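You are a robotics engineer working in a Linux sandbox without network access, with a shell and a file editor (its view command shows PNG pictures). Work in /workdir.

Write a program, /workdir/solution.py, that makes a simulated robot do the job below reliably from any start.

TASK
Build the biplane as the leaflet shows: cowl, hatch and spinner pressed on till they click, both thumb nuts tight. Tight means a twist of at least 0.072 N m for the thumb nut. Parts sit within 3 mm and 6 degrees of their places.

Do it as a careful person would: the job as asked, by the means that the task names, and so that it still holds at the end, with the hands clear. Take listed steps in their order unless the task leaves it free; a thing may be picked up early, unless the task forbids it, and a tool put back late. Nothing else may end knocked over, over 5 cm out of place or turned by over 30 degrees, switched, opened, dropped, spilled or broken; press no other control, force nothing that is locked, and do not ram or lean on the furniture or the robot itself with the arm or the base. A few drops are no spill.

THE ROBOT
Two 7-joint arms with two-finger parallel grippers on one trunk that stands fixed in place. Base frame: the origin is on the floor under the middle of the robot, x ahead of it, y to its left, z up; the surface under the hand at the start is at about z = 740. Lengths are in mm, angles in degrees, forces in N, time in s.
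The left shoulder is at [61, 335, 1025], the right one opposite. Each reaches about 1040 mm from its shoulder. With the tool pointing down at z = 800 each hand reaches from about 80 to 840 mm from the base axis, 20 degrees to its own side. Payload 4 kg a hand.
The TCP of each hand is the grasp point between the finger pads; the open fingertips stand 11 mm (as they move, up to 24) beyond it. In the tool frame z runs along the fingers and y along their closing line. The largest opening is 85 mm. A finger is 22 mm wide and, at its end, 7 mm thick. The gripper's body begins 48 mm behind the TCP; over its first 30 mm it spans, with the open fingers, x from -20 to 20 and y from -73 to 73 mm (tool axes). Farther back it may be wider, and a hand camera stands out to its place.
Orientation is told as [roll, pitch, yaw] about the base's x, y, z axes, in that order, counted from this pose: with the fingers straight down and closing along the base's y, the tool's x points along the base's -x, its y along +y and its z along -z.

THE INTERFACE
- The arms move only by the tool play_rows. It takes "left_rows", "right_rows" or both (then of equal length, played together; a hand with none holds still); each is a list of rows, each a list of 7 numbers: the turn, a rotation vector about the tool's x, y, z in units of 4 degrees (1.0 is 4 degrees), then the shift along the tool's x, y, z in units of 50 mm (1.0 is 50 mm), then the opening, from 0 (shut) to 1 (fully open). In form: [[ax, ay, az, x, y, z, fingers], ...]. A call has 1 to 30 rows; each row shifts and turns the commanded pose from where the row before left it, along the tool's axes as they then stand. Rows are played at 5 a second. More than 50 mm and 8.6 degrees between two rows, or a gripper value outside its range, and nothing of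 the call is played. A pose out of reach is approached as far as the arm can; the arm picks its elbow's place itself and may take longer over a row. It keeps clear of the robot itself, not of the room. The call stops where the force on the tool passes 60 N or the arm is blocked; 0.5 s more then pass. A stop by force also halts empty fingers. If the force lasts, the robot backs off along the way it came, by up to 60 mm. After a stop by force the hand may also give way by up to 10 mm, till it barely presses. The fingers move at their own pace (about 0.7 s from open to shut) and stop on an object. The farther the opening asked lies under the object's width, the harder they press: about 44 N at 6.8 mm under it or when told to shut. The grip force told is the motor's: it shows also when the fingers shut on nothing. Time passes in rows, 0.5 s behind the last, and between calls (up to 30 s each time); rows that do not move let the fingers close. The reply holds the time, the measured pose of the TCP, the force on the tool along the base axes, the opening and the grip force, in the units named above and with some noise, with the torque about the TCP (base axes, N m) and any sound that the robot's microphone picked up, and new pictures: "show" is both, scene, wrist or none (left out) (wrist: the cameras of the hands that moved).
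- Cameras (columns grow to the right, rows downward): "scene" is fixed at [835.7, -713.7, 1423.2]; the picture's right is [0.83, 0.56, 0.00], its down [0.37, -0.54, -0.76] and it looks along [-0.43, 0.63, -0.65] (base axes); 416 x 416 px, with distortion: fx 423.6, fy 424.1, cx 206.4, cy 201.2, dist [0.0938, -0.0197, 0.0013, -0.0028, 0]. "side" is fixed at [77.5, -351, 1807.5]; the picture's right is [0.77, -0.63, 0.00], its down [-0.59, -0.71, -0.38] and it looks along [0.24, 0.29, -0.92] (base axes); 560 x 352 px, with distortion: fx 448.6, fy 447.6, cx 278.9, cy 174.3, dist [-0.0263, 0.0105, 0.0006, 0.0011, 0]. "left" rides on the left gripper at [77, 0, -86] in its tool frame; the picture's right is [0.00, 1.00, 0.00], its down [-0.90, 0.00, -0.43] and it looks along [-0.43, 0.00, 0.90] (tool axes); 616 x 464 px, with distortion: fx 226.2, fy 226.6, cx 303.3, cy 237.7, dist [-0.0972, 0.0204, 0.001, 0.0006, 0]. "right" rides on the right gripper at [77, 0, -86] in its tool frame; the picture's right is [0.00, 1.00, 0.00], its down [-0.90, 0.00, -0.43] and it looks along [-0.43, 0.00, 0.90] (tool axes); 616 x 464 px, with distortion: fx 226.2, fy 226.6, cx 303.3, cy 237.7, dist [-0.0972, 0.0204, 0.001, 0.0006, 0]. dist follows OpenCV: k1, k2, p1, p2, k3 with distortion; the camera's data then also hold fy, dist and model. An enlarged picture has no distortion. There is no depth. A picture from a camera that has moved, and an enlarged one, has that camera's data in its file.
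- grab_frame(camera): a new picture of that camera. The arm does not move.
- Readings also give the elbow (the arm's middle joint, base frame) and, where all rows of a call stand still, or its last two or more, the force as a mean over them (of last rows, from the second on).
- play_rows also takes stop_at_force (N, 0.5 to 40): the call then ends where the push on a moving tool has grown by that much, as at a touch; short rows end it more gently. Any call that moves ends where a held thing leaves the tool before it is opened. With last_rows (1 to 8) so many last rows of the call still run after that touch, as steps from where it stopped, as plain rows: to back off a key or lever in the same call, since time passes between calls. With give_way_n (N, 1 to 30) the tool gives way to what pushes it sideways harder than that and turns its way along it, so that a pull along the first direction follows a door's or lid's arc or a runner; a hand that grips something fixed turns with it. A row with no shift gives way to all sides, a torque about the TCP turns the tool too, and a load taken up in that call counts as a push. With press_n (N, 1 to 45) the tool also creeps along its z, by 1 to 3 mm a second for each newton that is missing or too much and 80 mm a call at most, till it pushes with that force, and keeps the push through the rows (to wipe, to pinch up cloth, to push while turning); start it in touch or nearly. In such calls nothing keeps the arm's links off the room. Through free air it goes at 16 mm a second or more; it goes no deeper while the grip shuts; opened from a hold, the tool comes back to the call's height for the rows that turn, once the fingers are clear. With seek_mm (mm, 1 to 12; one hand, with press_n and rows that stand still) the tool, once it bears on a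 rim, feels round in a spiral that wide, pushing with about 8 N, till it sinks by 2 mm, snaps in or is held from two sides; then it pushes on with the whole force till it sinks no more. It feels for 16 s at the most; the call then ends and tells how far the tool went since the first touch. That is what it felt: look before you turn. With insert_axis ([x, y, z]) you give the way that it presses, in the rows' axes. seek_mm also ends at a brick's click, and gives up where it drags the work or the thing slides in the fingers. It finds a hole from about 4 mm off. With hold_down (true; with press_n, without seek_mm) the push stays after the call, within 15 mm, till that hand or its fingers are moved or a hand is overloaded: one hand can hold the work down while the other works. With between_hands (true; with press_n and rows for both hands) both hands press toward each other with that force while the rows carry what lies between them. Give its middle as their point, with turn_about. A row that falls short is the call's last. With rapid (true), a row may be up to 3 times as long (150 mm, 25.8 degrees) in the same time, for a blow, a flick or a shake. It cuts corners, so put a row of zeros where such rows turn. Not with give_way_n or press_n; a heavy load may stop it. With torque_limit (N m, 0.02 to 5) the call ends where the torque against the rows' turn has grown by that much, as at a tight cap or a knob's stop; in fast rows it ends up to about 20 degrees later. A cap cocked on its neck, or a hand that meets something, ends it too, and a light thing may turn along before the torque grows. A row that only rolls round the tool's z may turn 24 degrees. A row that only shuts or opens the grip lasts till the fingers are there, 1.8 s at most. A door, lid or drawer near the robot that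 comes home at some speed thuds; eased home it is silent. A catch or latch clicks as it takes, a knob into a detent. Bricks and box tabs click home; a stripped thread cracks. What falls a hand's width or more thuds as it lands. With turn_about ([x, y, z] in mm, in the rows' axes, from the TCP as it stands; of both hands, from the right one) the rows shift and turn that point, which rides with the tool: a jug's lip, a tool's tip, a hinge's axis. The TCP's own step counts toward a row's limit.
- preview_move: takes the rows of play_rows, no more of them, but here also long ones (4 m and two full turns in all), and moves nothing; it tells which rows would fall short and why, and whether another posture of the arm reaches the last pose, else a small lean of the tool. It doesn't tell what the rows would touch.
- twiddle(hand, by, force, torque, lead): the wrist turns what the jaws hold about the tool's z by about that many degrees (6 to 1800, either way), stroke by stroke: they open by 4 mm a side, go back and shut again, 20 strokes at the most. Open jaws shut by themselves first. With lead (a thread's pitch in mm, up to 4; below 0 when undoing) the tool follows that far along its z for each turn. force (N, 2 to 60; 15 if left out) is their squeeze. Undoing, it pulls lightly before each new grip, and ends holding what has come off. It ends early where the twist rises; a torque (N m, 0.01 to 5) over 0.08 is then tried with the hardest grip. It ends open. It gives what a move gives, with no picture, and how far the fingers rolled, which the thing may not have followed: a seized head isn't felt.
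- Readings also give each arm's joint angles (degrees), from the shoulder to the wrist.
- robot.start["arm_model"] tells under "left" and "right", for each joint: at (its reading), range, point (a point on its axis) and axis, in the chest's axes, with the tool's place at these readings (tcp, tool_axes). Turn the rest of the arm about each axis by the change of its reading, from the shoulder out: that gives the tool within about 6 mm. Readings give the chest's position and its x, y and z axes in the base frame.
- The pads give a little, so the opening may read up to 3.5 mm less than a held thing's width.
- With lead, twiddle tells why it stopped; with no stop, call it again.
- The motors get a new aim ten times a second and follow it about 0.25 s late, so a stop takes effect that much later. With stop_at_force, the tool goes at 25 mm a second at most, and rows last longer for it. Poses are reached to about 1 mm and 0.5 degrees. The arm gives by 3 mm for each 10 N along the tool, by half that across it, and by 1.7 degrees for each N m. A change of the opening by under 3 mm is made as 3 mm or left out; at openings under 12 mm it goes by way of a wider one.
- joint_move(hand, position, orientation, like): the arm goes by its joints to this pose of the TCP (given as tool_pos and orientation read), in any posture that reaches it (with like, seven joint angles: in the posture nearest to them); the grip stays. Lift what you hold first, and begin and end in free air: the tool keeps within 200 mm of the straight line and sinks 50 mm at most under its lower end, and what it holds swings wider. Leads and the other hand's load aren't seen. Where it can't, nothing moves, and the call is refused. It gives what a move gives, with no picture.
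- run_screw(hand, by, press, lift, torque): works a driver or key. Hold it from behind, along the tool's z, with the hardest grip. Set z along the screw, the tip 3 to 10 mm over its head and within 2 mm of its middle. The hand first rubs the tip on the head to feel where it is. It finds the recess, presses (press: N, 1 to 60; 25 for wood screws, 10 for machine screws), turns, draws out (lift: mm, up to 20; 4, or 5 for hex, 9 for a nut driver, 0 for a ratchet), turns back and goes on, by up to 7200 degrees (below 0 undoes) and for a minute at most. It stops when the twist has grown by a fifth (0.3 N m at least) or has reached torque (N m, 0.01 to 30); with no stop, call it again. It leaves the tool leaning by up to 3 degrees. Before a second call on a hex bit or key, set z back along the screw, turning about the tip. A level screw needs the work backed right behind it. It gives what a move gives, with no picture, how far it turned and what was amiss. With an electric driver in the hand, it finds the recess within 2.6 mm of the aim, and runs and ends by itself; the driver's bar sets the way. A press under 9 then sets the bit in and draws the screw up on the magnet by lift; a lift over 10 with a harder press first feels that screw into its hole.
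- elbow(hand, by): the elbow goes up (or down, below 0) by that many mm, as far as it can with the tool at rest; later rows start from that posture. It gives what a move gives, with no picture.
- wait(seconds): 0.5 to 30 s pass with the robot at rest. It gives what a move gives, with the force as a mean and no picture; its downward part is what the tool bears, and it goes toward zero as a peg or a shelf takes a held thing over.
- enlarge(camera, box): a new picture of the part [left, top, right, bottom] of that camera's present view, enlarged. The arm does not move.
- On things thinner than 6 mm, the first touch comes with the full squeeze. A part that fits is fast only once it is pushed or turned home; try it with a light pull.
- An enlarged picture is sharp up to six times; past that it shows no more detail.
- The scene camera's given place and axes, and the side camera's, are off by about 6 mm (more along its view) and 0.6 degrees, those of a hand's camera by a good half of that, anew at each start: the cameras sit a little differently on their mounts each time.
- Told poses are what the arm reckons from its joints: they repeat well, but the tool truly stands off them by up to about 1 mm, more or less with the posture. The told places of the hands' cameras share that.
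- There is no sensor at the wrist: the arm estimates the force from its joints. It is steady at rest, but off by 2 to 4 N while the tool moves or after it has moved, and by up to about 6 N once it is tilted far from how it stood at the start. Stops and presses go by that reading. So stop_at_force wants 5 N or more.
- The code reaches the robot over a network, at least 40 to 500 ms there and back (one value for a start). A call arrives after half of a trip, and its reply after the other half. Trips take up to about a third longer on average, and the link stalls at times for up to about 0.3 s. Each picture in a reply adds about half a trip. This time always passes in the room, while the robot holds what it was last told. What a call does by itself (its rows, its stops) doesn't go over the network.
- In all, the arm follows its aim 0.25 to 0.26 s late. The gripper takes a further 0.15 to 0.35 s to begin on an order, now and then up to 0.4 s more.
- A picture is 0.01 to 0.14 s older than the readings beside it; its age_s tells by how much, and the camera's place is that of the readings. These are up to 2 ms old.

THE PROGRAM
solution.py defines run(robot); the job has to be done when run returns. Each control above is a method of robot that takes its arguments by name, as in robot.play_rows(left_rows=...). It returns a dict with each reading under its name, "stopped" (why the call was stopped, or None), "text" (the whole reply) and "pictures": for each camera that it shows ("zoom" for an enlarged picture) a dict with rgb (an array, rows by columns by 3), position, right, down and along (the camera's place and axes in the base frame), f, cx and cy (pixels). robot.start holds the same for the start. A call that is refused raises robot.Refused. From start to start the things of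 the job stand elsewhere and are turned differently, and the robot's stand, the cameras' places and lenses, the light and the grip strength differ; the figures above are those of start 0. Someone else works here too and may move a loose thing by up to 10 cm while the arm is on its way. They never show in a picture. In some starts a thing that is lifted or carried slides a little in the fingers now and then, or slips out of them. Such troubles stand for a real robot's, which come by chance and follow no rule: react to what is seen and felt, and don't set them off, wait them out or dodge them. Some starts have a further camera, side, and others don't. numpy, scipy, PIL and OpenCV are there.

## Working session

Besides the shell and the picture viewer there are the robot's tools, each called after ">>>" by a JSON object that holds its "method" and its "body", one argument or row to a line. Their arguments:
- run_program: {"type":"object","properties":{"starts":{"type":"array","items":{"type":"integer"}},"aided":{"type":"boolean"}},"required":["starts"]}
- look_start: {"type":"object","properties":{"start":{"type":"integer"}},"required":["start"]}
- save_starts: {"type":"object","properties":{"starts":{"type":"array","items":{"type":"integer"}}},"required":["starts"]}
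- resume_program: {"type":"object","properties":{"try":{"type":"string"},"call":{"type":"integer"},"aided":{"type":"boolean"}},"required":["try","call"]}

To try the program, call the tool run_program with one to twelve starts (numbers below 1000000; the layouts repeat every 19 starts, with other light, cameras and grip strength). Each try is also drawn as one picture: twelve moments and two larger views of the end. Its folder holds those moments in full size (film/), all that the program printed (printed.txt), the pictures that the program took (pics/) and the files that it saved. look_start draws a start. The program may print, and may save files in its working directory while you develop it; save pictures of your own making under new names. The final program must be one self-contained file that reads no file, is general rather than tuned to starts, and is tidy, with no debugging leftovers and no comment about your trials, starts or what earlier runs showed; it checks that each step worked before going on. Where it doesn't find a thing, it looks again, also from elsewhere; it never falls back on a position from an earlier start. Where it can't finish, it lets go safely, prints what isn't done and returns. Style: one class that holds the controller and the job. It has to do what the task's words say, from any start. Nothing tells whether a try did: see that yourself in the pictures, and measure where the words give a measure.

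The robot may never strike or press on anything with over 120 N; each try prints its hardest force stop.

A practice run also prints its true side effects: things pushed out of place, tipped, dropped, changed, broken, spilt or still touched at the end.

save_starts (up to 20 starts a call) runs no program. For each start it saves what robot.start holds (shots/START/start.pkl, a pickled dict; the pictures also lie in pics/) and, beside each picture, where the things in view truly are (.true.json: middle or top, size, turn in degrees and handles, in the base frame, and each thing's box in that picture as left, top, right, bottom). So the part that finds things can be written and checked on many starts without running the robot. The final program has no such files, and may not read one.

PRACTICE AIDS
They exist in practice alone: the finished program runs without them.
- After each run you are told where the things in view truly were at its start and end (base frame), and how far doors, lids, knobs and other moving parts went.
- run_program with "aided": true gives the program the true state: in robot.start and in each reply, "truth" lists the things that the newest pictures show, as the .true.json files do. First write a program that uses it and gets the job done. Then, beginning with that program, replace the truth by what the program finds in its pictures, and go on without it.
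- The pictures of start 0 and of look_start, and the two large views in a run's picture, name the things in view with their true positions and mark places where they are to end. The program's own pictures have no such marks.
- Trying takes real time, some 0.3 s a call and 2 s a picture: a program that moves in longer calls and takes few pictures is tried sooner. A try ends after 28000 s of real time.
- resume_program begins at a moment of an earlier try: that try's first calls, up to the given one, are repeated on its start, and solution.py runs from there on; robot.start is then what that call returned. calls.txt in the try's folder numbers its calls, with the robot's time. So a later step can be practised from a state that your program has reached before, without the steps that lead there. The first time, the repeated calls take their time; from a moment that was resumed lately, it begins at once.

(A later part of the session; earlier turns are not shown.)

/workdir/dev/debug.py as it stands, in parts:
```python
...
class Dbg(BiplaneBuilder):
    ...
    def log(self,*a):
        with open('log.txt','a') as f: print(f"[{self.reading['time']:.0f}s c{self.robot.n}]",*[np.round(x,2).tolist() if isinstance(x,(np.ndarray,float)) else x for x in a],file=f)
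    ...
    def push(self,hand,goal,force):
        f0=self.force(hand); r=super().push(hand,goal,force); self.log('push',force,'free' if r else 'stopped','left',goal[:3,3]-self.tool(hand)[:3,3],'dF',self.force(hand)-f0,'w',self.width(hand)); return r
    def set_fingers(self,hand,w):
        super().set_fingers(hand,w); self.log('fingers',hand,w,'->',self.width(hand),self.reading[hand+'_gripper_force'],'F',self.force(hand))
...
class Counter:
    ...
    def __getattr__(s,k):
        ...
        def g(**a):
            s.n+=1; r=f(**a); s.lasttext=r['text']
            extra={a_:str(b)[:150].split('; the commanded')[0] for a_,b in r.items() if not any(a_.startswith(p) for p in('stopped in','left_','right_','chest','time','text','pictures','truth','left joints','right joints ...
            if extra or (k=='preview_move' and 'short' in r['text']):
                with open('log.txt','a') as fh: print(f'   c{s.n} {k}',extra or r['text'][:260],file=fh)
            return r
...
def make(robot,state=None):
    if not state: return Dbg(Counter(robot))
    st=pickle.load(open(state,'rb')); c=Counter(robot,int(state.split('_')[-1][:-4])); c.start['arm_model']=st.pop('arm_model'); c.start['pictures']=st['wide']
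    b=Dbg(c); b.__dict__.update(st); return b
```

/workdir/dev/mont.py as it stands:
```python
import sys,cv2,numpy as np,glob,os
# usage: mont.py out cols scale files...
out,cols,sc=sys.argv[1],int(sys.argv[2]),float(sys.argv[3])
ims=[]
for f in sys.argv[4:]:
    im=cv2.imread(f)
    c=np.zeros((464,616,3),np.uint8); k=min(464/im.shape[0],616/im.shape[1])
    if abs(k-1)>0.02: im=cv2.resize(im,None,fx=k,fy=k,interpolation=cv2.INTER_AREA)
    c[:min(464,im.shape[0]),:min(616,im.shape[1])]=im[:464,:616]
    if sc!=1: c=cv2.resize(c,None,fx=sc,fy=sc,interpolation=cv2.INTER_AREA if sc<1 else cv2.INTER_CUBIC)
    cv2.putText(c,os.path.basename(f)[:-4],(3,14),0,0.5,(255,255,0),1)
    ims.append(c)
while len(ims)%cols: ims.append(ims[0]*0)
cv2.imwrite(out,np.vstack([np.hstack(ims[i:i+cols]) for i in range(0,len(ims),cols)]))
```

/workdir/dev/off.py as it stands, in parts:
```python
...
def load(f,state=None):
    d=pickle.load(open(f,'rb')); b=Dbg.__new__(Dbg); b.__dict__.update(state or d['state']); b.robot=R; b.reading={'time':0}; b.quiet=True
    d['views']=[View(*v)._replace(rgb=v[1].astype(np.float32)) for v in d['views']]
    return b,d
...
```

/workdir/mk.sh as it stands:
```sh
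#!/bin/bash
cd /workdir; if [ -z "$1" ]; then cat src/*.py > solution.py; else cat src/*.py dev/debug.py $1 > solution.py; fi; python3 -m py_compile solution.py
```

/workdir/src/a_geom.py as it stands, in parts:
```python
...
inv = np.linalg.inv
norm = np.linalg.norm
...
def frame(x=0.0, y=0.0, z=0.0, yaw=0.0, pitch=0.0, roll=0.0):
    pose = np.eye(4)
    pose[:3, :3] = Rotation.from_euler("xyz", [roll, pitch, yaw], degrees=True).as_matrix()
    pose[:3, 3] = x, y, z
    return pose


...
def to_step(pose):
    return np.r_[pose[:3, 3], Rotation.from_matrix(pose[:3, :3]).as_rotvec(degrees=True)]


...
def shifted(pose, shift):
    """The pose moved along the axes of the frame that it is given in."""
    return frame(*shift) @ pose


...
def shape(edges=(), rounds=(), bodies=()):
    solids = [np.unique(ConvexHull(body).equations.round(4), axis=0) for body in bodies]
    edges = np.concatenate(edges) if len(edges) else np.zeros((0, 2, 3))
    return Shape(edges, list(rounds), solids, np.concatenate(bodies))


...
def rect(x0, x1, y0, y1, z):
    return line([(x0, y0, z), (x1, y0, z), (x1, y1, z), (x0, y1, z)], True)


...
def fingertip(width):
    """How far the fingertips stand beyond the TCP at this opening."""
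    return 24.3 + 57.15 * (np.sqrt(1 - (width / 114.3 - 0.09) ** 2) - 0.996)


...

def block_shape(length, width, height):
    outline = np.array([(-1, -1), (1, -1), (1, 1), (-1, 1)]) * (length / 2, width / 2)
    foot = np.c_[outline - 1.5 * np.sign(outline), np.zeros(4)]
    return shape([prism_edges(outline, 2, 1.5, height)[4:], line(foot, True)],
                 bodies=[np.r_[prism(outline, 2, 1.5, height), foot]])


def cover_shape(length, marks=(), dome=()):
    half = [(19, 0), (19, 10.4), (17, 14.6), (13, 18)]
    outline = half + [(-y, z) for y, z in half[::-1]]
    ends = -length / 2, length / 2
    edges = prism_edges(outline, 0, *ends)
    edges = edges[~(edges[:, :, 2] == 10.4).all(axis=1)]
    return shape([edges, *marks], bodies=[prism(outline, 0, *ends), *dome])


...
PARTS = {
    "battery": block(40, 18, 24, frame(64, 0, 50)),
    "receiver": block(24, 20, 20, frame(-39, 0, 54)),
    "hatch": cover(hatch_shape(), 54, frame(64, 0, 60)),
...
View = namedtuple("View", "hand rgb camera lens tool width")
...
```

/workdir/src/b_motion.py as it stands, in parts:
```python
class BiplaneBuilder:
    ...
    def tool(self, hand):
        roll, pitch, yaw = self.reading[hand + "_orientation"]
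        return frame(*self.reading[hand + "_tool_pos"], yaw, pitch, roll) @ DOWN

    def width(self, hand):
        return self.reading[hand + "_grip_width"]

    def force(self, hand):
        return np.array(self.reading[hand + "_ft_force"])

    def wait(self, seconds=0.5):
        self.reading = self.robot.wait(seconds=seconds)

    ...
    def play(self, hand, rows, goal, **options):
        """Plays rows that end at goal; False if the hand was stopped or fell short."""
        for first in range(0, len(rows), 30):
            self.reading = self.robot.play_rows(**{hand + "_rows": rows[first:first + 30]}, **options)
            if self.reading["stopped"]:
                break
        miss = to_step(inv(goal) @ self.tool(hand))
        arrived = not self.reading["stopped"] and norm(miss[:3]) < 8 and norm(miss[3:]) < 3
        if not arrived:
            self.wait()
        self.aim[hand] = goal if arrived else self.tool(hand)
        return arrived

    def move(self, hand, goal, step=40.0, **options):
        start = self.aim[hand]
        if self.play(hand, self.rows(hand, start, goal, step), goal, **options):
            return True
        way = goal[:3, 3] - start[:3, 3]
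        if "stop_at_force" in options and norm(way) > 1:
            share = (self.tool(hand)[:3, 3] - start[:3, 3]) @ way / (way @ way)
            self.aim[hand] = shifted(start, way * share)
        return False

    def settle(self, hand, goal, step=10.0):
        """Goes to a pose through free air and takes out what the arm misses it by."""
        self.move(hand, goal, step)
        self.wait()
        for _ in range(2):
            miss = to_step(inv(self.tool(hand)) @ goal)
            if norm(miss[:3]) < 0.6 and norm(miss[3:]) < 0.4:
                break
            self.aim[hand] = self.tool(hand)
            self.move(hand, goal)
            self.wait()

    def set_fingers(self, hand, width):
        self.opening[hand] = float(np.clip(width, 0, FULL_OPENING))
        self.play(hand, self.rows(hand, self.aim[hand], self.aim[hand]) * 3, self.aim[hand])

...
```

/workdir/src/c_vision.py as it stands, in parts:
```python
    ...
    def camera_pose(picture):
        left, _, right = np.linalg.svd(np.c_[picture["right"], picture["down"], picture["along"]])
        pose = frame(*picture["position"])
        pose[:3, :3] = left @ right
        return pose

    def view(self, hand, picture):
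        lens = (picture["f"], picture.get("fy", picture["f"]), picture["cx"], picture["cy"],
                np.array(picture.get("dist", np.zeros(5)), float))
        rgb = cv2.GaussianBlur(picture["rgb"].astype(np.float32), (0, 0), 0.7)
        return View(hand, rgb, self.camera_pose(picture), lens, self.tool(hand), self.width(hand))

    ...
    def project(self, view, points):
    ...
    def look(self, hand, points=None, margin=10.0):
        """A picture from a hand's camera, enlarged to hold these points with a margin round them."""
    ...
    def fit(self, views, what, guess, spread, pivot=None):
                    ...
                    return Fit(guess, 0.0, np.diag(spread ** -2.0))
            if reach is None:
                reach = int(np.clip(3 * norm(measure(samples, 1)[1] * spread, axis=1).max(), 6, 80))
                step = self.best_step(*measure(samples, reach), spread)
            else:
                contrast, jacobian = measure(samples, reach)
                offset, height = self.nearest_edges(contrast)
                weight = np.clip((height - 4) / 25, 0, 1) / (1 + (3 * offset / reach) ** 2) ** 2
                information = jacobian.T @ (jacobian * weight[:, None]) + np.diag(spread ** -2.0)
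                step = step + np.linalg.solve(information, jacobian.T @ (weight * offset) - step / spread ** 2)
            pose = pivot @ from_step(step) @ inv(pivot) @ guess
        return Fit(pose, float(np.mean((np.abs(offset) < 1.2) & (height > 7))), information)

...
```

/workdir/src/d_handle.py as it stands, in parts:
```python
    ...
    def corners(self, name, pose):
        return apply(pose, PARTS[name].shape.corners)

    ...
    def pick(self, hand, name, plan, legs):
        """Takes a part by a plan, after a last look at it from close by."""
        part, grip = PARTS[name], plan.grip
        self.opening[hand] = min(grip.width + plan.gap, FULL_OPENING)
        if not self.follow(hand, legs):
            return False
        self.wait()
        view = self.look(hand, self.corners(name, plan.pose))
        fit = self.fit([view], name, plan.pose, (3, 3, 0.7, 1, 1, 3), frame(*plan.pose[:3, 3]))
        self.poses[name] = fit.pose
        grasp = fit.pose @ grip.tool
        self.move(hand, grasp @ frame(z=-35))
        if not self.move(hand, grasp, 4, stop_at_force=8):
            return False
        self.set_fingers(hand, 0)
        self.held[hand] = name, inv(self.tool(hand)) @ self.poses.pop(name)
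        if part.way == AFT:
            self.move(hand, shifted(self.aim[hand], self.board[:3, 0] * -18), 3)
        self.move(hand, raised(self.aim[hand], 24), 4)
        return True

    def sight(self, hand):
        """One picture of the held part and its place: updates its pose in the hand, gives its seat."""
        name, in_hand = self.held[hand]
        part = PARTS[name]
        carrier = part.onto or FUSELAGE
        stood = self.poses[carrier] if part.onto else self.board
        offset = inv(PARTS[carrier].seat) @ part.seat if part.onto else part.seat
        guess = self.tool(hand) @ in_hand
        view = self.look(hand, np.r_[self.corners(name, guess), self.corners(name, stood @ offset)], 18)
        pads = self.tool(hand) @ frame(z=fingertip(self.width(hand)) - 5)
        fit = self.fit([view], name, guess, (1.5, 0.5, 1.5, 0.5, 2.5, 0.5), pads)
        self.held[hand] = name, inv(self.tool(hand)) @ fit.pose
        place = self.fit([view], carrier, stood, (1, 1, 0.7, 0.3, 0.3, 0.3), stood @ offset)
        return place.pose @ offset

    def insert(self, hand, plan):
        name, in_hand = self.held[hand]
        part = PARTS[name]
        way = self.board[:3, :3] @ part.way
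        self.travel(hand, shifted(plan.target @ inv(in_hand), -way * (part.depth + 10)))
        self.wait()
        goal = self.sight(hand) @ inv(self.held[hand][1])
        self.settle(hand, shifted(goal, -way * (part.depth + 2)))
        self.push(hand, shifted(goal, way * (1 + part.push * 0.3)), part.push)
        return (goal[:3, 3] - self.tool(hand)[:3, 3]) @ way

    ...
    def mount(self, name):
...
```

```bash
cd /workdir && cat runs/011_start0/log.txt; python3 dev/mont.py tmp/m.png 3 1 runs/011_start0/f00{2,3,4,6,7,8}*.jpg
```

```text
[52s c44] ==== MOUNT battery
[52s c46] PLAN battery right grip [-10.0, 0.0, 15.0, 0.0, 0.0, 0.0] gap 6 10 from [-22.46, -326.59, 0.44, 0.0, 0.0, -77.16] 20.7s
[74s c49] fit1 battery score 0.92 d [0.62, 0.04, -0.61, 1.71, 0.08, -0.33] sd [0.13, 0.22, 0.26, 0.21, 0.31, 0.09] 0.0s
[80s c52] fingers right 0 -> 18.1 43.4 F [1.0, -0.5, -0.7]
[86s c57] fit2 battery score 0.80 d [-1.84, 0.2, 1.69, -0.24, -0.29, 0.07] sd [0.37, 0.08, 0.48, 0.34, 0.31, 0.39] 0.0s
[86s c57] fit3 fus score 0.99 d [0.17, 0.24, 0.22, -0.01, -0.18, -0.01] sd [0.05, 0.04, 0.06, 0.06, 0.03, 0.03] 0.1s
   c62 play_rows {'stopped': 'stopped in row 7 (right hand): the force on the tool changed by as much as was asked'}
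[94s c63] push 6 stopped left [0.16, 0.27, -14.45] dF [-0.5, -1.4, 1.7] w 18.1
[94s c63] RELEASE battery rel seat [-0.04, -0.29, 11.85, -0.36, -0.1, -0.05]
[95s c64] fingers right 28 -> 27.5 0.1 F [0.0, -1.5, -0.8]
[98s c67] fit4 battery score 0.42 d [0.13, 0.73, -0.76, -0.47, 0.5, 1.43] sd [0.52, 0.18, 0.73, 0.39, 1.22, 0.29] 0.0s
[98s c67] ==== DONE battery True rel seat [0.09, 0.44, 11.08, -0.83, 0.4, 1.38]
[98s c67] CHECKPOINT battery call 67
[98s c67] ==== MOUNT receiver
[102s c71] PLAN receiver left grip [0.0, 0.0, 11.0, 0.0, 0.0, 0.0] gap 16 10 from [-130.02, 195.71, 0.44, -0.0, -0.0, -110.16] 1.6s
[112s c75] fit5 receiver score 0.84 d [0.42, -0.13, -0.44, 0.6, -0.17, -0.22] sd [0.15, 0.19, 0.25, 0.31, 0.42, 0.13] 0.0s
[117s c78] fingers left 0 -> 20.5 43.9 F [0.5, 0.5, 2.5]
[129s c84] fit6 receiver score 0.84 d [-1.13, 1.03, 0.18, -0.75, 0.81, 0.84] sd [0.35, 0.06, 0.48, 0.38, 0.42, 0.27] 0.0s
[129s c84] fit7 fus score 0.93 d [-0.14, 0.55, 1.23, 0.11, -0.27, -0.09] sd [0.06, 0.03, 0.15, 0.16, 0.24, 0.11] 0.1s
[138s c91] push 6 free left [0.13, -0.3, -0.9] dF [0.1, 0.5, 3.6] w 20.0
[138s c91] RELEASE receiver rel seat [-0.27, 0.91, -0.68, 0.21, -0.27, -0.12]
[140s c92] fingers left 30 -> 30.0 0.0 F [-0.1, 0.5, 1.8]
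[143s c95] fit8 receiver score 0.97 d [-0.3, 0.57, -0.94, -0.23, 2.01, 0.67] sd [0.26, 0.17, 0.34, 0.51, 0.31, 0.17] 0.0s
[143s c95] ==== DONE receiver True rel seat [-0.56, 1.48, -1.61, -0.02, 1.74, 0.56]
[143s c95] CHECKPOINT receiver call 95
```

View /workdir/tmp/m.png

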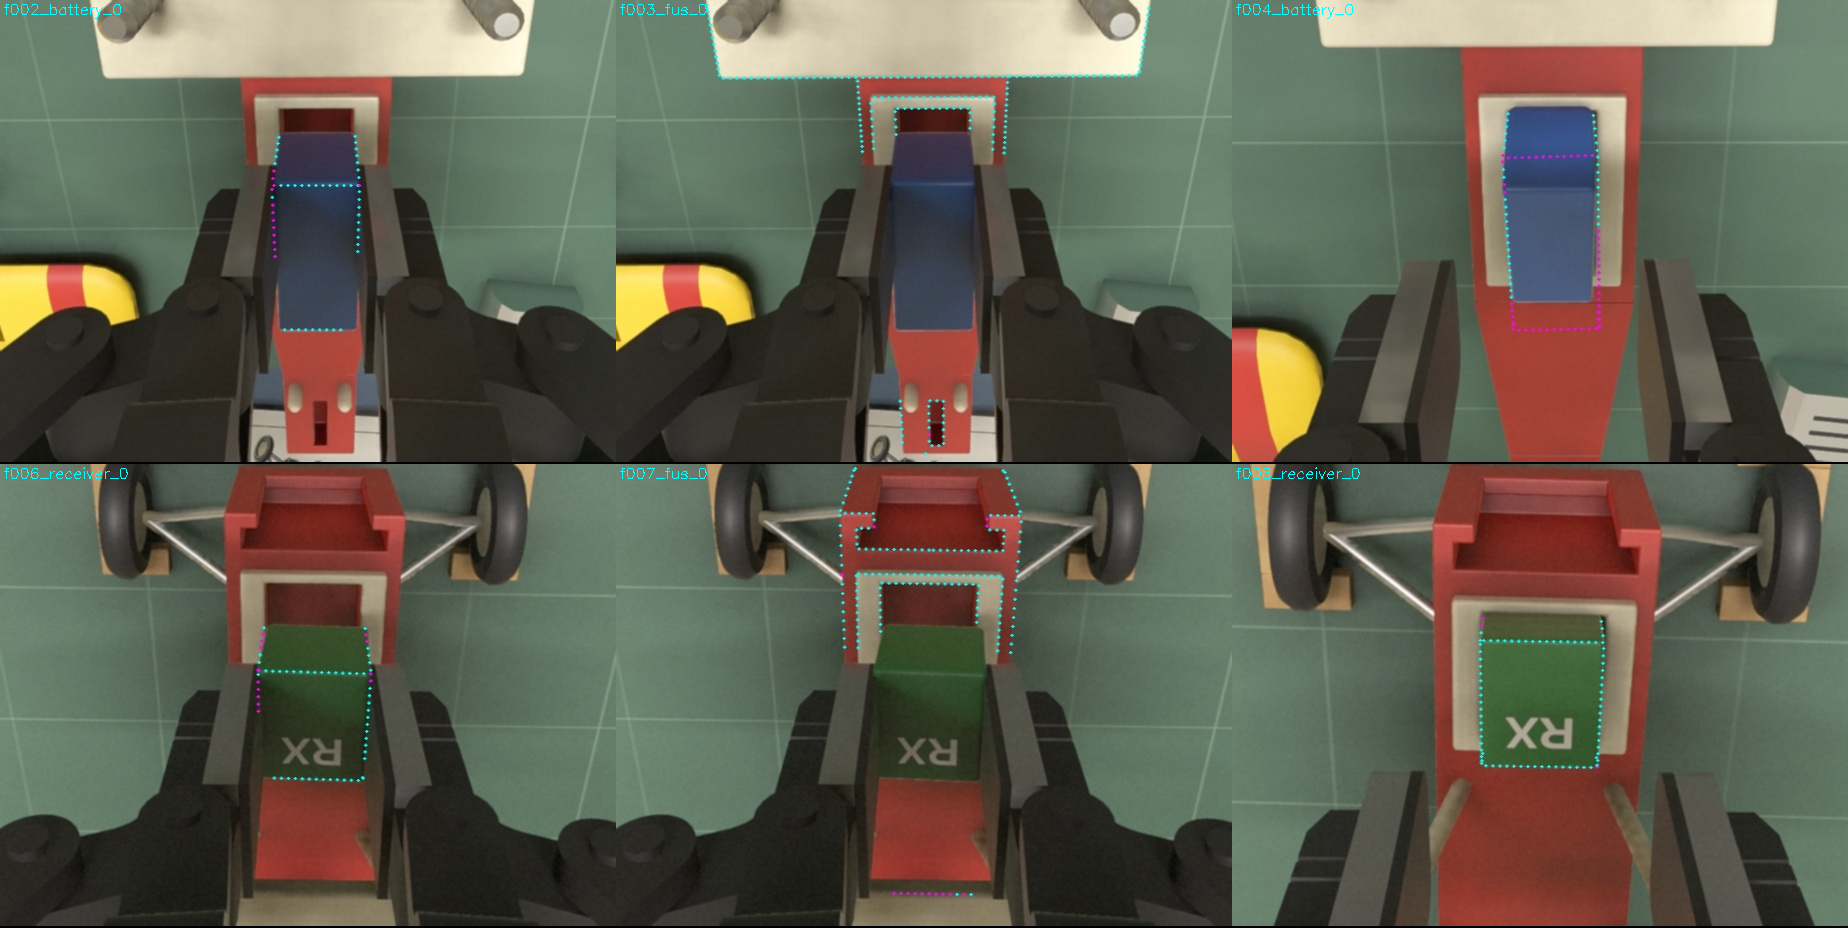

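```bash
cd /workdir && python3 - <<'EOF'
exec(open('dev/off.py').read())
ims=[]
for f,bx in [('runs/011_start0/f001_battery.pkl',None),('runs/011_start0/f005_receiver.pkl',None)]:
    b,d=load(f); v=d['views'][0]; px=b.project(v,b.corners(d['what'],d['pose'])); c=px.mean(0).astype(int)
    raw=pickle.load(open(f,'rb'))['views'][0][1]
    im=raw[max(0,c[1]-160):c[1]+160,c[0]-130:c[0]+130,::-1]; im=(255*(im/255)**.6).astype(np.uint8)
    ims.append(cv2.resize(im,(780,960),interpolation=cv2.INTER_CUBIC))
cv2.imwrite('tmp/m.png',np.hstack(ims))
EOF
```

```text
(no output)
```

View /workdir/tmp/m.png

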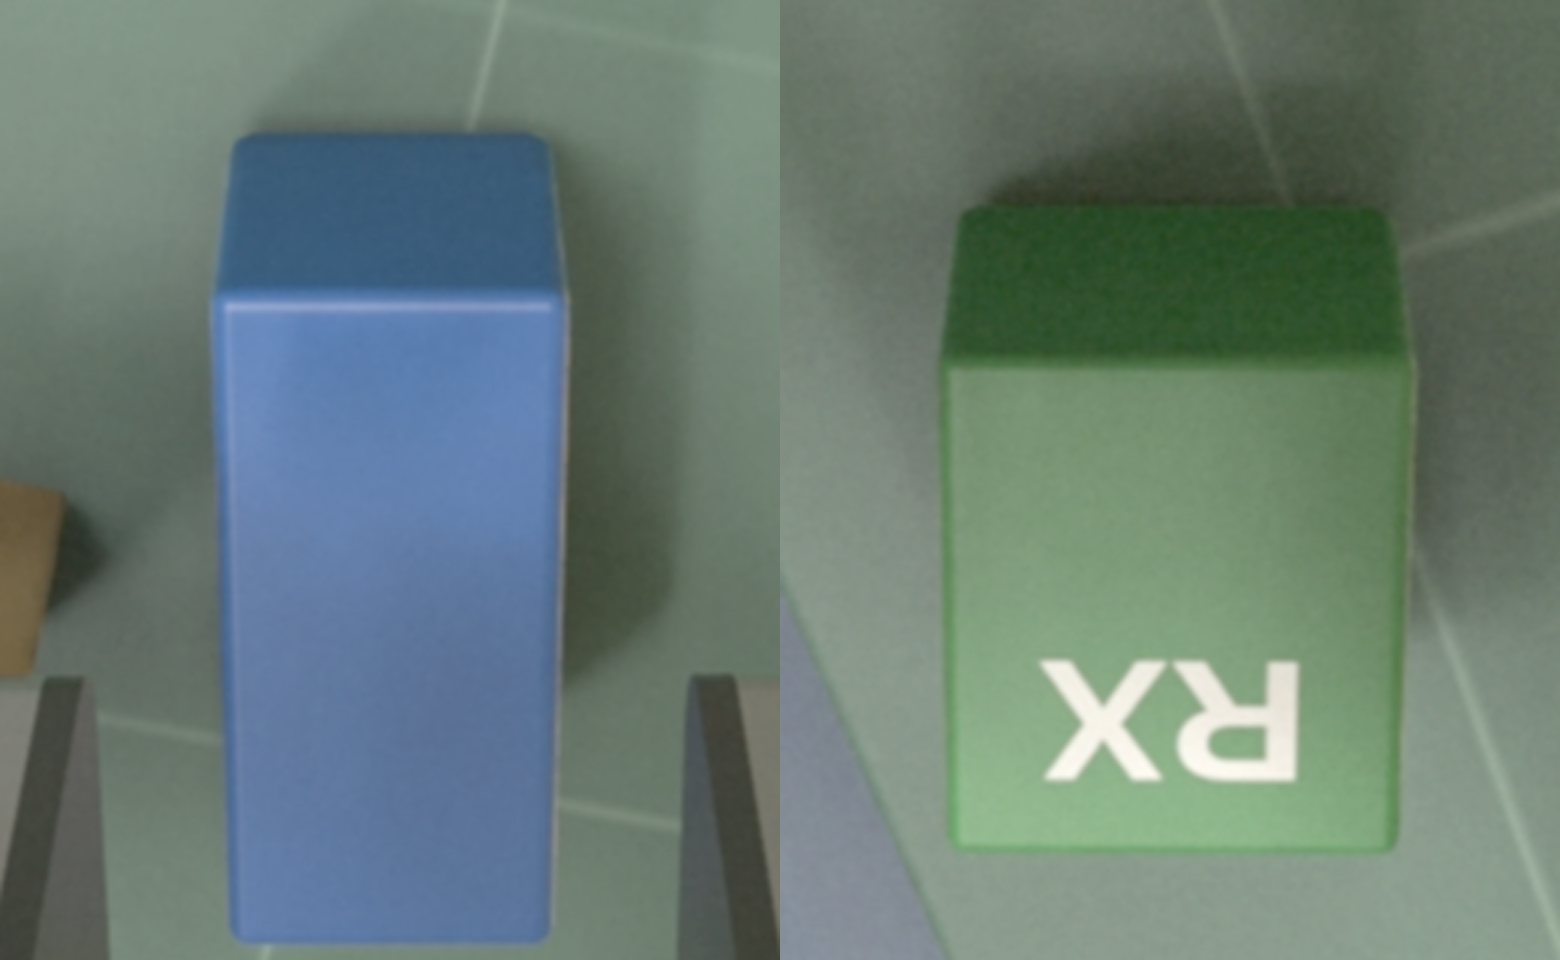

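```bash
cd /workdir && python3 - <<'EOF'
s=open('src/a_geom.py').read()
old=s[s.index("def block_shape"):s.index("def cover_shape")]
s=s.replace(old,'''def block_shape(length, width, height):
    def outline(inset, z):
        return rect(inset - length / 2, length / 2 - inset, inset - width / 2, width / 2 - inset, z)

    foot, waist, top = outline(2, 0), outline(0, 2), outline(0.2, height - 0.25)
    uprights = np.stack([outline(0.15, 2)[:, 0], top[:, 0]], axis=1)
    return shape([foot, waist, top, uprights], bodies=[np.r_[foot[:, 0], waist[:, 0], top[:, 0]]])


''').replace("frame(-39, 0, 54)","frame(-39, 0, 53)").replace("frame(64, 0, 50)","frame(64, 0, 49)")
open('src/a_geom.py','w').write(s)
s=open('src/c_vision.py').read()
s=s.replace('''                information = jacobian.T''','''                per_mm = norm(jacobian[:, :3], axis=1)      # neighbouring points share the model's errors
                weight *= np.minimum(0.4 / per_mm, 1) / (0.1 + (0.15 * per_mm) ** 2)
                information = jacobian.T''')
open('src/c_vision.py','w').write(s)
s=open('src/d_handle.py').read()
s=s.replace("(3, 3, 0.7, 1, 1, 3)","(3, 3, 0.3, 0.3, 0.3, 3)").replace("(1.5, 0.5, 1.5, 0.5, 2.5, 0.5)","(1, 0.6, 0.4, 0.5, 1, 0.5)").replace("(1, 1, 0.7, 0.3, 0.3, 0.3)","(1, 1, 0.4, 0.2, 0.2, 0.3)")
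open('src/d_handle.py','w').write(s)
EOF
cat > dev/r3.py <<'EOF'
def run(robot):
    b=make(robot,'/workdir/runs/010_start0/state_44.pkl')
    for n in ['battery','receiver','hatch','cowl']:
        if not b.mount(n): break
EOF
./mk.sh dev/r3.py
```

```text
(no output)
```

>>> {"method": "resume_program", "body": {
  "try": "runs/010_start0",
  "call": 44
}}

```text
start 0: the program ran to its end; ended at 224 s after 108 calls; force stops 0; side effects: none; picture: runs/012_start0/film.png
truly, at the start (base frame, mm): lower wing middle [543.0, 232.0, 768.0], turned -90.0 degrees; lower wing middle [463.0, -361.0, 768.0], turned -90.0 degrees; wing strut middle [476.0, 70.0, 799.0], turned -90.0 degrees; wing strut middle [476.0, -200.0, 799.0], turned -90.0 degrees; upper wing middle [543.0, -305.0, 768.0], turned -90.0 degrees; tailplane middle [464.0, 240.0, 766.0], turned -90.0 degrees; tail fin middle [545.0, 114.0, 781.0], turned -90.0 degrees; micro receiver middle [249.0, 130.0, 762.0], turned 160.0 degrees; two-cell battery middle [358.0, -392.0, 764.0], turned -167.0 degrees; nose motor middle [337.0, 170.0, 768.0], turned -90.0 degrees; small propeller middle [359.0, 270.0, 782.0], turned -90.0 degrees; thumb nut middle [276.0, -262.0, 758.0], turned 121.0 degrees; thumb nut middle [285.0, -307.0, 758.0], turned 47.0 degrees; top cowl middle [555.0, 23.0, 761.0], turned -97.0 degrees; canopy hatch middle [378.0, -231.0, 766.0], turned -68.0 degrees; spinner cone middle [319.0, -405.0, 781.0], turned -90.0 degrees
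truly, at the end (base frame, mm): lower wing middle [543.0, 232.0, 768.0], turned -90.0 degrees; lower wing middle [463.0, -361.0, 768.0], turned -90.0 degrees; wing strut middle [476.0, 70.0, 799.0], turned -90.0 degrees; wing strut middle [476.0, -200.0, 799.0], turned -90.0 degrees; upper wing middle [543.0, -305.0, 768.0], turned -90.0 degrees; tailplane middle [464.0, 240.0, 766.0], turned -90.0 degrees; tail fin middle [545.0, 114.0, 781.0], turned -90.0 degrees; micro receiver middle [340.0, -65.0, 815.0], turned -90.0 degrees; two-cell battery middle [442.0, -64.0, 813.0], turned -89.0 degrees; nose motor middle [337.0, 170.0, 768.0], turned -90.0 degrees; small propeller middle [359.0, 270.0, 782.0], turned -90.0 degrees; thumb nut middle [276.0, -262.0, 758.0], turned 121.0 degrees; thumb nut middle [285.0, -307.0, 758.0], turned 47.0 degrees; top cowl middle [340.0, -65.0, 822.0], turned -90.0 degrees; canopy hatch middle [443.0, -65.0, 826.0], turned -90.0 degrees; spinner cone middle [319.0, -405.0, 781.0], turned -90.0 degrees
```

```bash
cd /workdir && cat runs/012_start0/log.txt | grep -v CHECKP; python3 dev/mont.py tmp/m.png 3 1 runs/012_start0/f0{10,11,12,14,15,16}*.jpg
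```

```text
[52s c44] ==== MOUNT battery
[52s c46] PLAN battery right grip [-10.0, 0.0, 15.0, 0.0, 0.0, 0.0] gap 6 10 from [-22.46, -326.59, 0.44, 0.0, 0.0, -77.16] 20.5s
[74s c49] fit1 battery score 0.69 d [0.92, -0.37, -0.02, 0.04, 0.03, -0.02] sd [0.15, 0.23, 0.29, 0.29, 0.29, 0.37] 0.1s
[79s c52] fingers right 0 -> 18.1 43.8 F [0.5, 0.2, 0.3]
[86s c57] fit2 battery score 0.77 d [0.14, 0.15, 0.09, -0.05, 0.43, 0.01] sd [0.24, 0.15, 0.33, 0.43, 0.46, 0.46] 0.0s
[86s c57] fit3 fus score 0.97 d [-0.13, 0.22, 0.18, 0.01, -0.11, 0.06] sd [0.17, 0.07, 0.24, 0.16, 0.07, 0.06] 0.1s
   c64 play_rows {'stopped': 'stopped in row 19 (right hand): the force on the tool changed by as much as was asked'}
[98s c65] push 6 stopped left [0.23, -0.7, -2.89] dF [-0.2, -0.8, 1.0] w 18.1
[98s c65] RELEASE battery rel seat [-0.48, 1.21, 0.23, 0.33, 0.07, 0.41]
[100s c66] fingers right 28 -> 27.5 0.1 F [0.4, -1.2, -0.9]
[103s c69] fit4 battery score 0.95 d [-0.03, 0.3, -0.08, -0.29, 0.62, 0.02] sd [0.58, 0.44, 0.7, 1.09, 0.59, 0.32] 0.0s
[103s c69] ==== DONE battery True rel seat [-0.52, 1.51, 0.16, 0.04, 0.69, 0.43]
[103s c69] ==== MOUNT receiver
[107s c73] PLAN receiver left grip [0.0, 0.0, 11.0, 0.0, 0.0, 0.0] gap 16 10 from [-130.02, 195.71, 0.44, -0.0, -0.0, -110.16] 1.7s
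[116s c77] fit5 receiver score 0.62 d [0.29, -0.16, -0.01, 0.0, -0.01, 0.59] sd [0.14, 0.23, 0.29, 0.3, 0.29, 0.62] 0.0s
[121s c80] fingers left 0 -> 20.0 43.9 F [0.4, 0.6, 1.0]
[133s c86] fit6 receiver score 0.70 d [-0.26, 1.03, -0.04, -0.01, 0.22, 0.09] sd [0.23, 0.2, 0.34, 0.47, 0.53, 0.44] 0.0s
[133s c86] fit7 fus score 0.88 d [0.1, 0.83, 0.15, 0.01, -0.0, -0.01] sd [0.15, 0.09, 0.32, 0.18, 0.19, 0.22] 0.1s
   c91 play_rows {'stopped': 'stopped in row 15 (left hand): the force on the tool changed by as much as was asked'}
[142s c92] push 6 stopped left [0.17, -0.36, -3.14] dF [0.6, 0.0, 0.1] w 20.0
[142s c92] RELEASE receiver rel seat [-0.08, 1.13, 0.49, -0.08, 0.03, 0.14]
[144s c93] fingers left 30 -> 29.7 0.0 F [1.2, -0.5, 0.2]
[147s c96] fit8 receiver score 0.77 d [0.1, 0.36, 0.13, 0.01, 0.49, -0.19] sd [0.62, 0.38, 0.91, 1.16, 0.86, 0.7] 0.0s
[147s c96] ==== DONE receiver True rel seat [0.02, 1.49, 0.62, -0.07, 0.52, -0.05]
[147s c96] ==== MOUNT hatch
[151s c100] PLAN hatch right grip [0.0, 0.0, 2.5, 0.0, 0.0, 0.0] gap 16 10 from [-2.02, -165.64, 0.44, 0.0, 0.0, 21.84] 1.5s
[155s c103] fit9 hatch score 0.93 d [0.59, -0.01, 0.2, 0.03, -0.12, 0.48] sd [0.12, 0.09, 0.21, 0.25, 0.22, 0.16] 0.1s
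[161s c106] fingers right 0 -> 38.1 43.3 F [0.5, -0.2, -1.6]
[167s c111] fit10 hatch score 0.71 d [-0.68, 1.53, -0.33, 0.34, -0.3, -0.31] sd [0.21, 0.08, 0.26, 0.43, 0.36, 0.24] 0.1s
[167s c111] fit11 fus score 0.98 d [-0.09, 1.27, 0.04, -0.02, -0.09, 0.07] sd [0.14, 0.07, 0.21, 0.15, 0.07, 0.05] 0.1s
   c118 play_rows {'heard': 'snap'}
[180s c119] push 25 stopped left [-0.84, -0.67, -7.95] dF [-1.4, -3.1, 16.9] w 38.1
[180s c119] RELEASE hatch rel seat [0.77, 2.22, -0.5, 0.64, -0.13, 0.03]
[182s c120] fingers right 48 -> 48.1 0.0 F [0.9, -0.4, -0.6]
[184s c122] NOT ARRIVED right [-0.4, 0.54, 9.4, -0.06, 0.17, 0.14] None 
[186s c124] fit12 hatch score 0.88 d [-0.8, -1.26, 1.17, -0.48, 0.0, 0.12] sd [0.18, 0.13, 0.32, 0.5, 0.31, 0.16] 0.1s
[186s c124] ==== DONE hatch True rel seat [-0.04, 0.95, 0.65, 0.16, -0.12, 0.14]
[186s c124] ==== MOUNT cowl
[189s c128] PLAN cowl left grip [0.0, 0.0, 2.5, 0.0, 0.0, 0.0] gap 16 10 from [175.68, 87.87, 0.44, 0.0, 0.0, -7.16] 1.3s
[194s c131] fit13 cowl score 0.90 d [0.87, 0.34, 0.2, -0.01, -0.09, 0.02] sd [0.18, 0.09, 0.25, 0.28, 0.26, 0.28] 0.1s
[199s c134] fingers left 0 -> 38.1 44.0 F [0.7, -0.2, 1.1]
[205s c139] fit14 cowl score 0.68 d [-0.7, 0.87, -0.34, 0.14, -0.47, -0.16] sd [0.3, 0.11, 0.32, 0.44, 0.5, 0.32] 0.0s
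[205s c139] fit15 fus score 0.78 d [0.08, 0.88, 0.14, 0.03, -0.02, -0.01] sd [0.15, 0.09, 0.33, 0.18, 0.19, 0.14] 0.0s
[218s c147] push 25 stopped left [-0.31, 0.77, -10.74] dF [-1.6, 2.2, 20.1] w 38.1
[218s c147] RELEASE cowl rel seat [0.57, 0.38, 2.4, 0.67, -0.46, 0.32]
[220s c148] fingers left 48 -> 48.1 0.1 F [-1.2, -0.2, -0.2]
[223s c150] NOT ARRIVED left [0.1, 0.13, 10.7, 0.06, -0.34, -0.23] None 
[224s c152] fit16 cowl score 0.98 d [-1.21, -0.11, 0.17, -0.5, 0.27, -0.3] sd [0.2, 0.14, 0.29, 0.55, 0.33, 0.23] 0.0s
[224s c152] ==== DONE cowl True rel seat [-0.64, 0.26, 2.56, 0.17, -0.19, 0.02]
```

View /workdir/tmp/m.png

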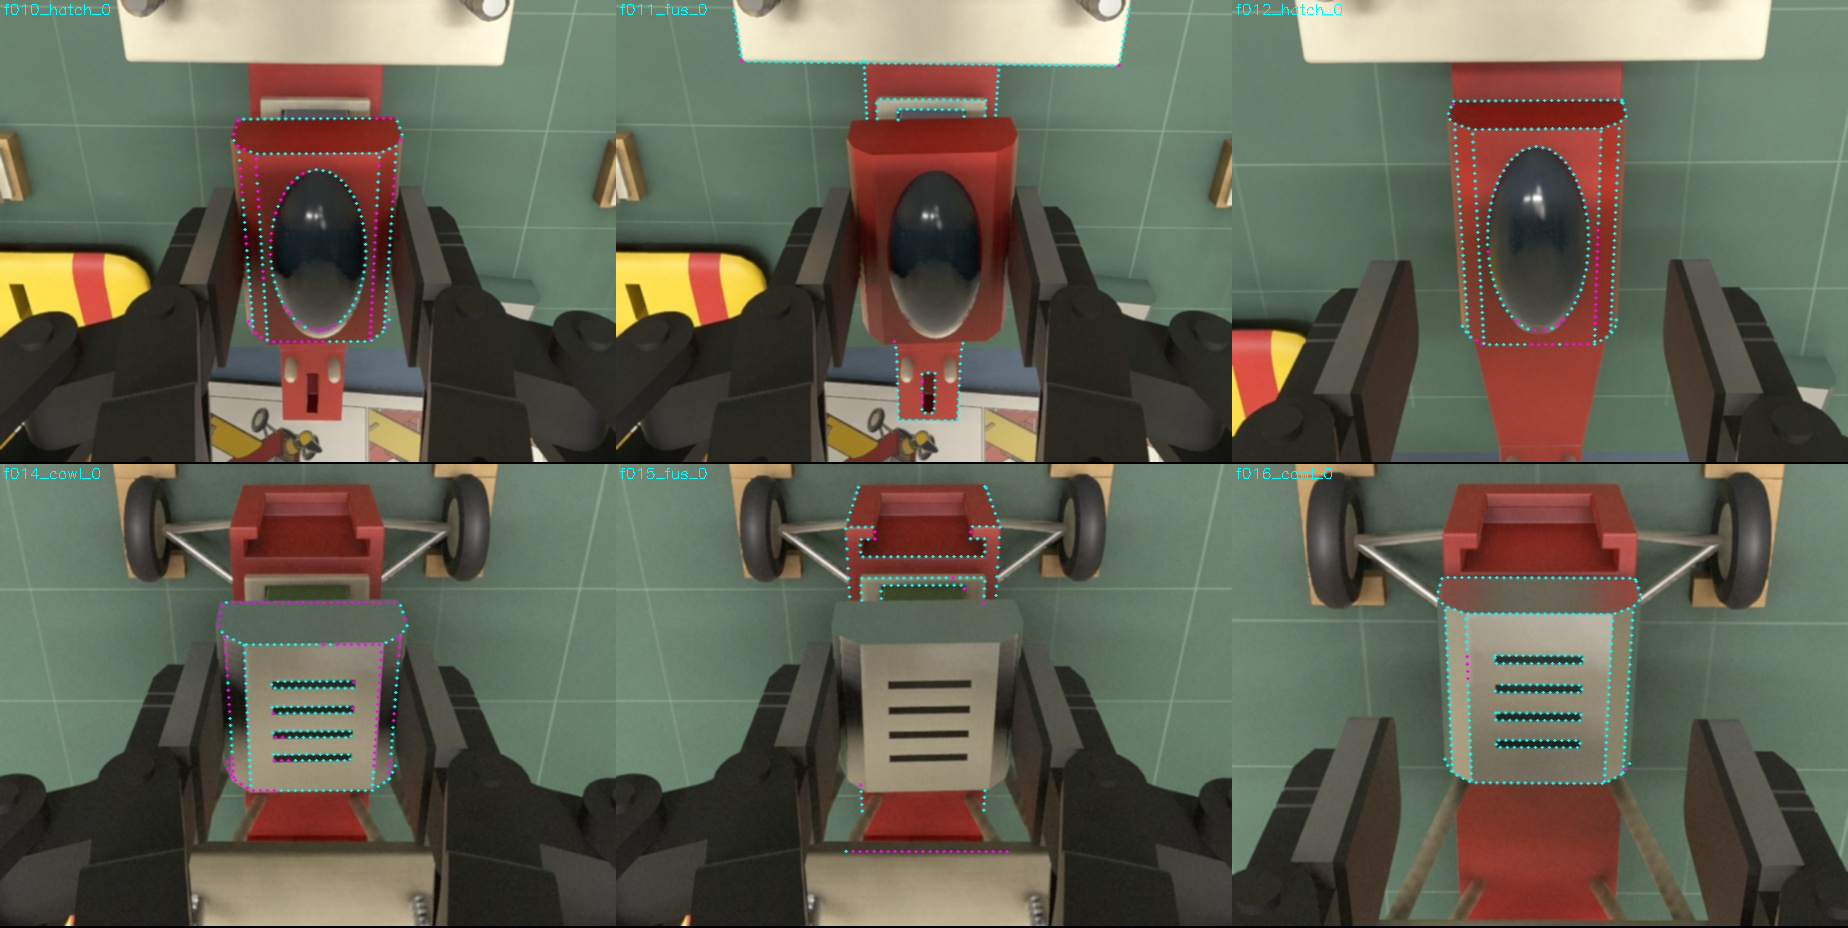

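```bash
cd /workdir && ls runs/012_start0/pics | head -30; cat runs/012_start0/pics/$(ls runs/012_start0/pics | grep json | tail -1); python3 - <<'EOF'
exec(open('dev/off.py').read())
np.set_printoptions(suppress=True,precision=2,linewidth=150)
for f in sorted(glob.glob('runs/012_start0/f*.pkl')):
    b,d=load(f); v=d['views'][0]
    print(f[-16:],v.hand,to_step(inv(v.tool@b.told_mount[v.hand])@v.camera),np.array(v.lens[:4]), to_step(inv(v.tool)@d['pose'])[:3] if b.held and d['what'] else '')
EOF
```

```text
053_zoom.json
053_zoom.png
059_zoom.json
059_zoom.png
070_zoom.json
070_zoom.png
084_zoom.json
084_zoom.png
094_zoom.json
094_zoom.png
105_zoom.json
105_zoom.png
117_zoom.json
117_zoom.png
125_zoom.json
125_zoom.png
134_zoom.json
134_zoom.png
149_zoom.json
149_zoom.png
157_zoom.json
157_zoom.png
166_zoom.json
166_zoom.png
180_zoom.json
180_zoom.png
{"position": [263.6, -65.0, 958.7], "right": [-0.0014, 1.0, 0.0013], "down": [0.9019, 0.0007, 0.432], "along": [0.432, 0.0019, -0.9019], "f": 820.5, "cx": 294.0, "cy": 181.3, "age_s": 0.086}f001_battery.pkl right [-0.27 -0.04 -0.24  0.06  0.07 -0.02] [1087.7 1087.7  314.5  163.4] 
f002_battery.pkl right [-0.27 -0.31  0.18  0.01  0.02 -0.03] [604.  604.  316.6 101. ] [-9.8  -0.12 38.88]
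rt0/f003_fus.pkl right [-0.27 -0.31  0.18  0.01  0.02 -0.03] [604.  604.  316.6 101. ] 
f004_battery.pkl right [-0.14 -0.44 -0.04  0.01  0.01 -0.03] [869.1 869.1 315.5 174.4] 
005_receiver.pkl left [-0.59 -0.4  -0.34  0.14  0.1   0.06] [1349.7 1349.7  304.   238.2] 
006_receiver.pkl left [-0.09 -0.   -0.11  0.05  0.01  0.02] [720.2 720.2 300.7 138.7] [-0.15 -0.35 35.46]
rt0/f007_fus.pkl left [-0.09 -0.   -0.11  0.05  0.01  0.02] [720.2 720.2 300.7 138.7] 
008_receiver.pkl left [-0.23  0.04 -0.43  0.07  0.03 -0.03] [1054.7 1054.7  292.7  229.6] 
0/f009_hatch.pkl right [-0.45  0.1  -0.21  0.08 -0.03 -0.04] [870.2 870.2 315.4 206.1] 
0/f010_hatch.pkl right [-0.15 -0.07  0.22  0.03  0.03 -0.03] [512.6 512.6 318.2 129.6] [-0.91  0.46 25.06]
rt0/f011_fus.pkl right [-0.15 -0.07  0.22  0.03  0.03 -0.03] [512.6 512.6 318.2 129.6] 
0/f012_hatch.pkl right [-0.12 -0.01  0.25  0.05 -0.   -0.08] [686.1 686.1 309.3 179.3] 
t0/f013_cowl.pkl left [-0.25 -0.12 -0.02  0.01  0.07 -0.03] [1137.9 1137.9  296.8  216.9] 
t0/f014_cowl.pkl left [-0.22  0.1  -0.32  0.06  0.07 -0.02] [609.5 609.5 297.4 127.5] [-0.59  0.48 24.26]
rt0/f015_fus.pkl left [-0.22  0.1  -0.32  0.06  0.07 -0.02] [609.5 609.5 297.4 127.5] 
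t0/f016_cowl.pkl left [-0.05 -0.22  0.   -0.02  0.05 -0.04] [820.5 820.5 294.  181.3] 
```

```bash
cd /workdir && python3 - <<'EOF'
s=open('src/b_motion.py').read()
old=s[s.index("        miss = to_step(inv(goal) @ self.tool(hand))\n        arrived"):s.index("    def move(self")]
s=s.replace(old,'''        miss = to_step(inv(goal) @ self.tool(hand))
        arrived = not self.reading["stopped"] and norm(miss[:3]) < 20 and norm(miss[3:]) < 5
        if not arrived:
            self.wait()
        self.aim[hand] = goal if arrived else self.tool(hand)
        return arrived

''')
old=s[s.index("    def settle("):s.index("    def set_fingers(")]
s=s.replace(old,'''    def rest(self, hand):
        """Lets a hand in free air come to rest; False if it is not where it was sent."""
        self.wait(0.8)
        miss = to_step(inv(self.aim[hand]) @ self.tool(hand))
        if norm(miss[:3]) < 0.6 and norm(miss[3:]) < 0.4:
            return True
        self.aim[hand] = self.tool(hand)
        return False

    def settle(self, hand, goal, step=10.0):
        """Goes to a pose through free air and takes out what the arm misses it by."""
        for _ in range(3):
            self.move(hand, goal, step)
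            if self.rest(hand):
                break

    def press(self, hand, way, force, **options):
        """Pushes along a way with this force for a few seconds; gives what was heard."""
        axis = (self.tool(hand)[:3, :3].T @ way).tolist()
        rows = self.rows(hand, self.aim[hand], self.aim[hand]) * 12
        self.reading = self.robot.play_rows(**{hand + "_rows": rows}, press_n=force, insert_axis=axis, **options)
        heard = self.reading.get("heard") or ""
        self.wait()
        self.aim[hand] = shifted(self.aim[hand], way * ((self.tool(hand) - self.aim[hand])[:3, 3] @ way))
        return heard

''')
open('src/b_motion.py','w').write(s)
s=open('src/c_vision.py').read()
s=s.replace('''        return View(hand, rgb, self.camera_pose(picture), lens, self.tool(hand), self.width(hand))''','''        camera = self.camera_pose(picture)
        return View(hand, rgb, camera, lens, camera @ inv(self.told_mount[hand]), self.width(hand))''')
open('src/c_vision.py','w').write(s)
s=open('src/d_handle.py').read()
s=s.replace("self.wait()","self.rest(hand)")
s=s.replace('''        self.held[hand] = name, inv(self.tool(hand)) @ self.poses.pop(name)
''','''        x, _, z = (inv(self.tool(hand)) @ grasp)[:3, 3]
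        self.held[hand] = name, frame(x, 0, z) @ inv(grip.tool)
        del self.poses[name]
''')
s=s.replace('''        guess = self.tool(hand) @ in_hand
        view = self.look(hand, np.r_[self.corners(name, guess), self.corners(name, stood @ offset)], 18)
        pads = self.tool(hand) @ frame(z=fingertip(self.width(hand)) - 5)
        fit = self.fit([view], name, guess, (1, 0.6, 0.4, 0.5, 1, 0.5), pads)
        self.held[hand] = name, inv(self.tool(hand)) @ fit.pose
''','''        view = self.look(hand, np.r_[self.corners(name, self.tool(hand) @ in_hand), self.corners(name, stood @ offset)], 18)
        pads = view.tool @ frame(z=fingertip(self.width(hand)) - 5)
        fit = self.fit([view], name, view.tool @ in_hand, (1, 0.6, 0.4, 0.5, 1, 0.5), pads)
        self.held[hand] = name, inv(view.tool) @ fit.pose
''')
s=s.replace('''        self.push(hand, shifted(goal, way * (1 + part.push * 0.3)), part.push)
        return (goal''','''        self.push(hand, shifted(goal, way * 4), 6)
        if part.push > 10:
            self.press(hand, way, 35)
        return (goal''')
open('src/d_handle.py','w').write(s)
s=open('dev/debug.py').read()
s=s.replace("    def set_fingers(self,hand,w):",'''    def press(self,hand,way,force,**o):
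        t0=self.tool(hand); r=super().press(hand,way,force,**o); self.log('press',force,o,repr(r),'moved',(self.tool(hand)-t0)[:3,3],'F',self.force(hand),'w',self.width(hand)); return r
    def rest(self,hand):
        a=self.aim[hand]; r=super().rest(hand)
        if not r: self.log('  resync',to_step(inv(a)@self.tool(hand)))
        return r
    def set_fingers(self,hand,w):''')
s=s.replace("            if extra or (k=='preview_move'","            if k=='enlarge' and not hasattr(s,'once'): s.once=1; open('keys.txt','w').write(str(list(r)))\n            if extra or (k=='preview_move'")
open('dev/debug.py','w').write(s)
EOF
cat > dev/res.sh <<'EOF'
#!/bin/bash
# usage: dev/res.sh RUN CALL part...   builds a solution that resumes there
cd /workdir; r=$1; c=$2; shift; shift; l=""; for p in "$@"; do l="$l'$p',"; done
cat > dev/r3.py <<EOT
def run(robot):
    b=make(robot,'/workdir/runs/$r/state_$c.pkl')
    for n in [$l]:
        if not b.mount(n): break
EOT
./mk.sh dev/r3.py
EOF
chmod +x dev/res.sh; dev/res.sh 012_start0 124 cowl motor; tail -3 runs/012_start0/calls.txt; wc -l runs/012_start0/calls.txt
```

```text
150 223.0 s wait
151 224.1 s wait
152 224.2 s enlarge
152 runs/012_start0/calls.txt
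```

>>> {"method": "resume_program", "body": {
  "try": "runs/012_start0",
  "call": 124
}}

```text
start 0: the program ran to its end; ended at 263 s after 54 calls; force stops 0; side effects: none; picture: runs/013_start0/film.png
truly, at the start (base frame, mm): lower wing middle [543.0, 232.0, 768.0], turned -90.0 degrees; lower wing middle [463.0, -361.0, 768.0], turned -90.0 degrees; wing strut middle [476.0, 70.0, 799.0], turned -90.0 degrees; wing strut middle [476.0, -200.0, 799.0], turned -90.0 degrees; upper wing middle [543.0, -305.0, 768.0], turned -90.0 degrees; tailplane middle [464.0, 240.0, 766.0], turned -90.0 degrees; tail fin middle [545.0, 114.0, 781.0], turned -90.0 degrees; micro receiver middle [249.0, 130.0, 762.0], turned 160.0 degrees; two-cell battery middle [358.0, -392.0, 764.0], turned -167.0 degrees; nose motor middle [337.0, 170.0, 768.0], turned -90.0 degrees; small propeller middle [359.0, 270.0, 782.0], turned -90.0 degrees; thumb nut middle [276.0, -262.0, 758.0], turned 121.0 degrees; thumb nut middle [285.0, -307.0, 758.0], turned 47.0 degrees; top cowl middle [555.0, 23.0, 761.0], turned -97.0 degrees; canopy hatch middle [378.0, -231.0, 766.0], turned -68.0 degrees; spinner cone middle [319.0, -405.0, 781.0], turned -90.0 degrees
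truly, at the end (base frame, mm): lower wing middle [543.0, 231.0, 768.0], turned -90.0 degrees; lower wing middle [463.0, -361.0, 768.0], turned -90.0 degrees; wing strut middle [476.0, 70.0, 799.0], turned -90.0 degrees; wing strut middle [476.0, -200.0, 799.0], turned -90.0 degrees; upper wing middle [543.0, -305.0, 768.0], turned -90.0 degrees; tailplane middle [464.0, 240.0, 766.0], turned -90.0 degrees; tail fin middle [545.0, 114.0, 781.0], turned -90.0 degrees; micro receiver middle [340.0, -66.0, 815.0], turned -90.0 degrees; two-cell battery middle [443.0, -65.0, 813.0], turned -90.0 degrees; nose motor middle [300.0, -66.0, 796.0], turned -90.0 degrees; small propeller middle [359.0, 270.0, 782.0], turned -90.0 degrees; thumb nut middle [276.0, -262.0, 758.0], turned 121.0 degrees; thumb nut middle [285.0, -307.0, 758.0], turned 47.0 degrees; top cowl middle [340.0, -66.0, 821.0], turned -90.0 degrees; canopy hatch middle [443.0, -65.0, 826.0], turned -90.0 degrees; spinner cone middle [319.0, -405.0, 781.0], turned -90.0 degrees
```

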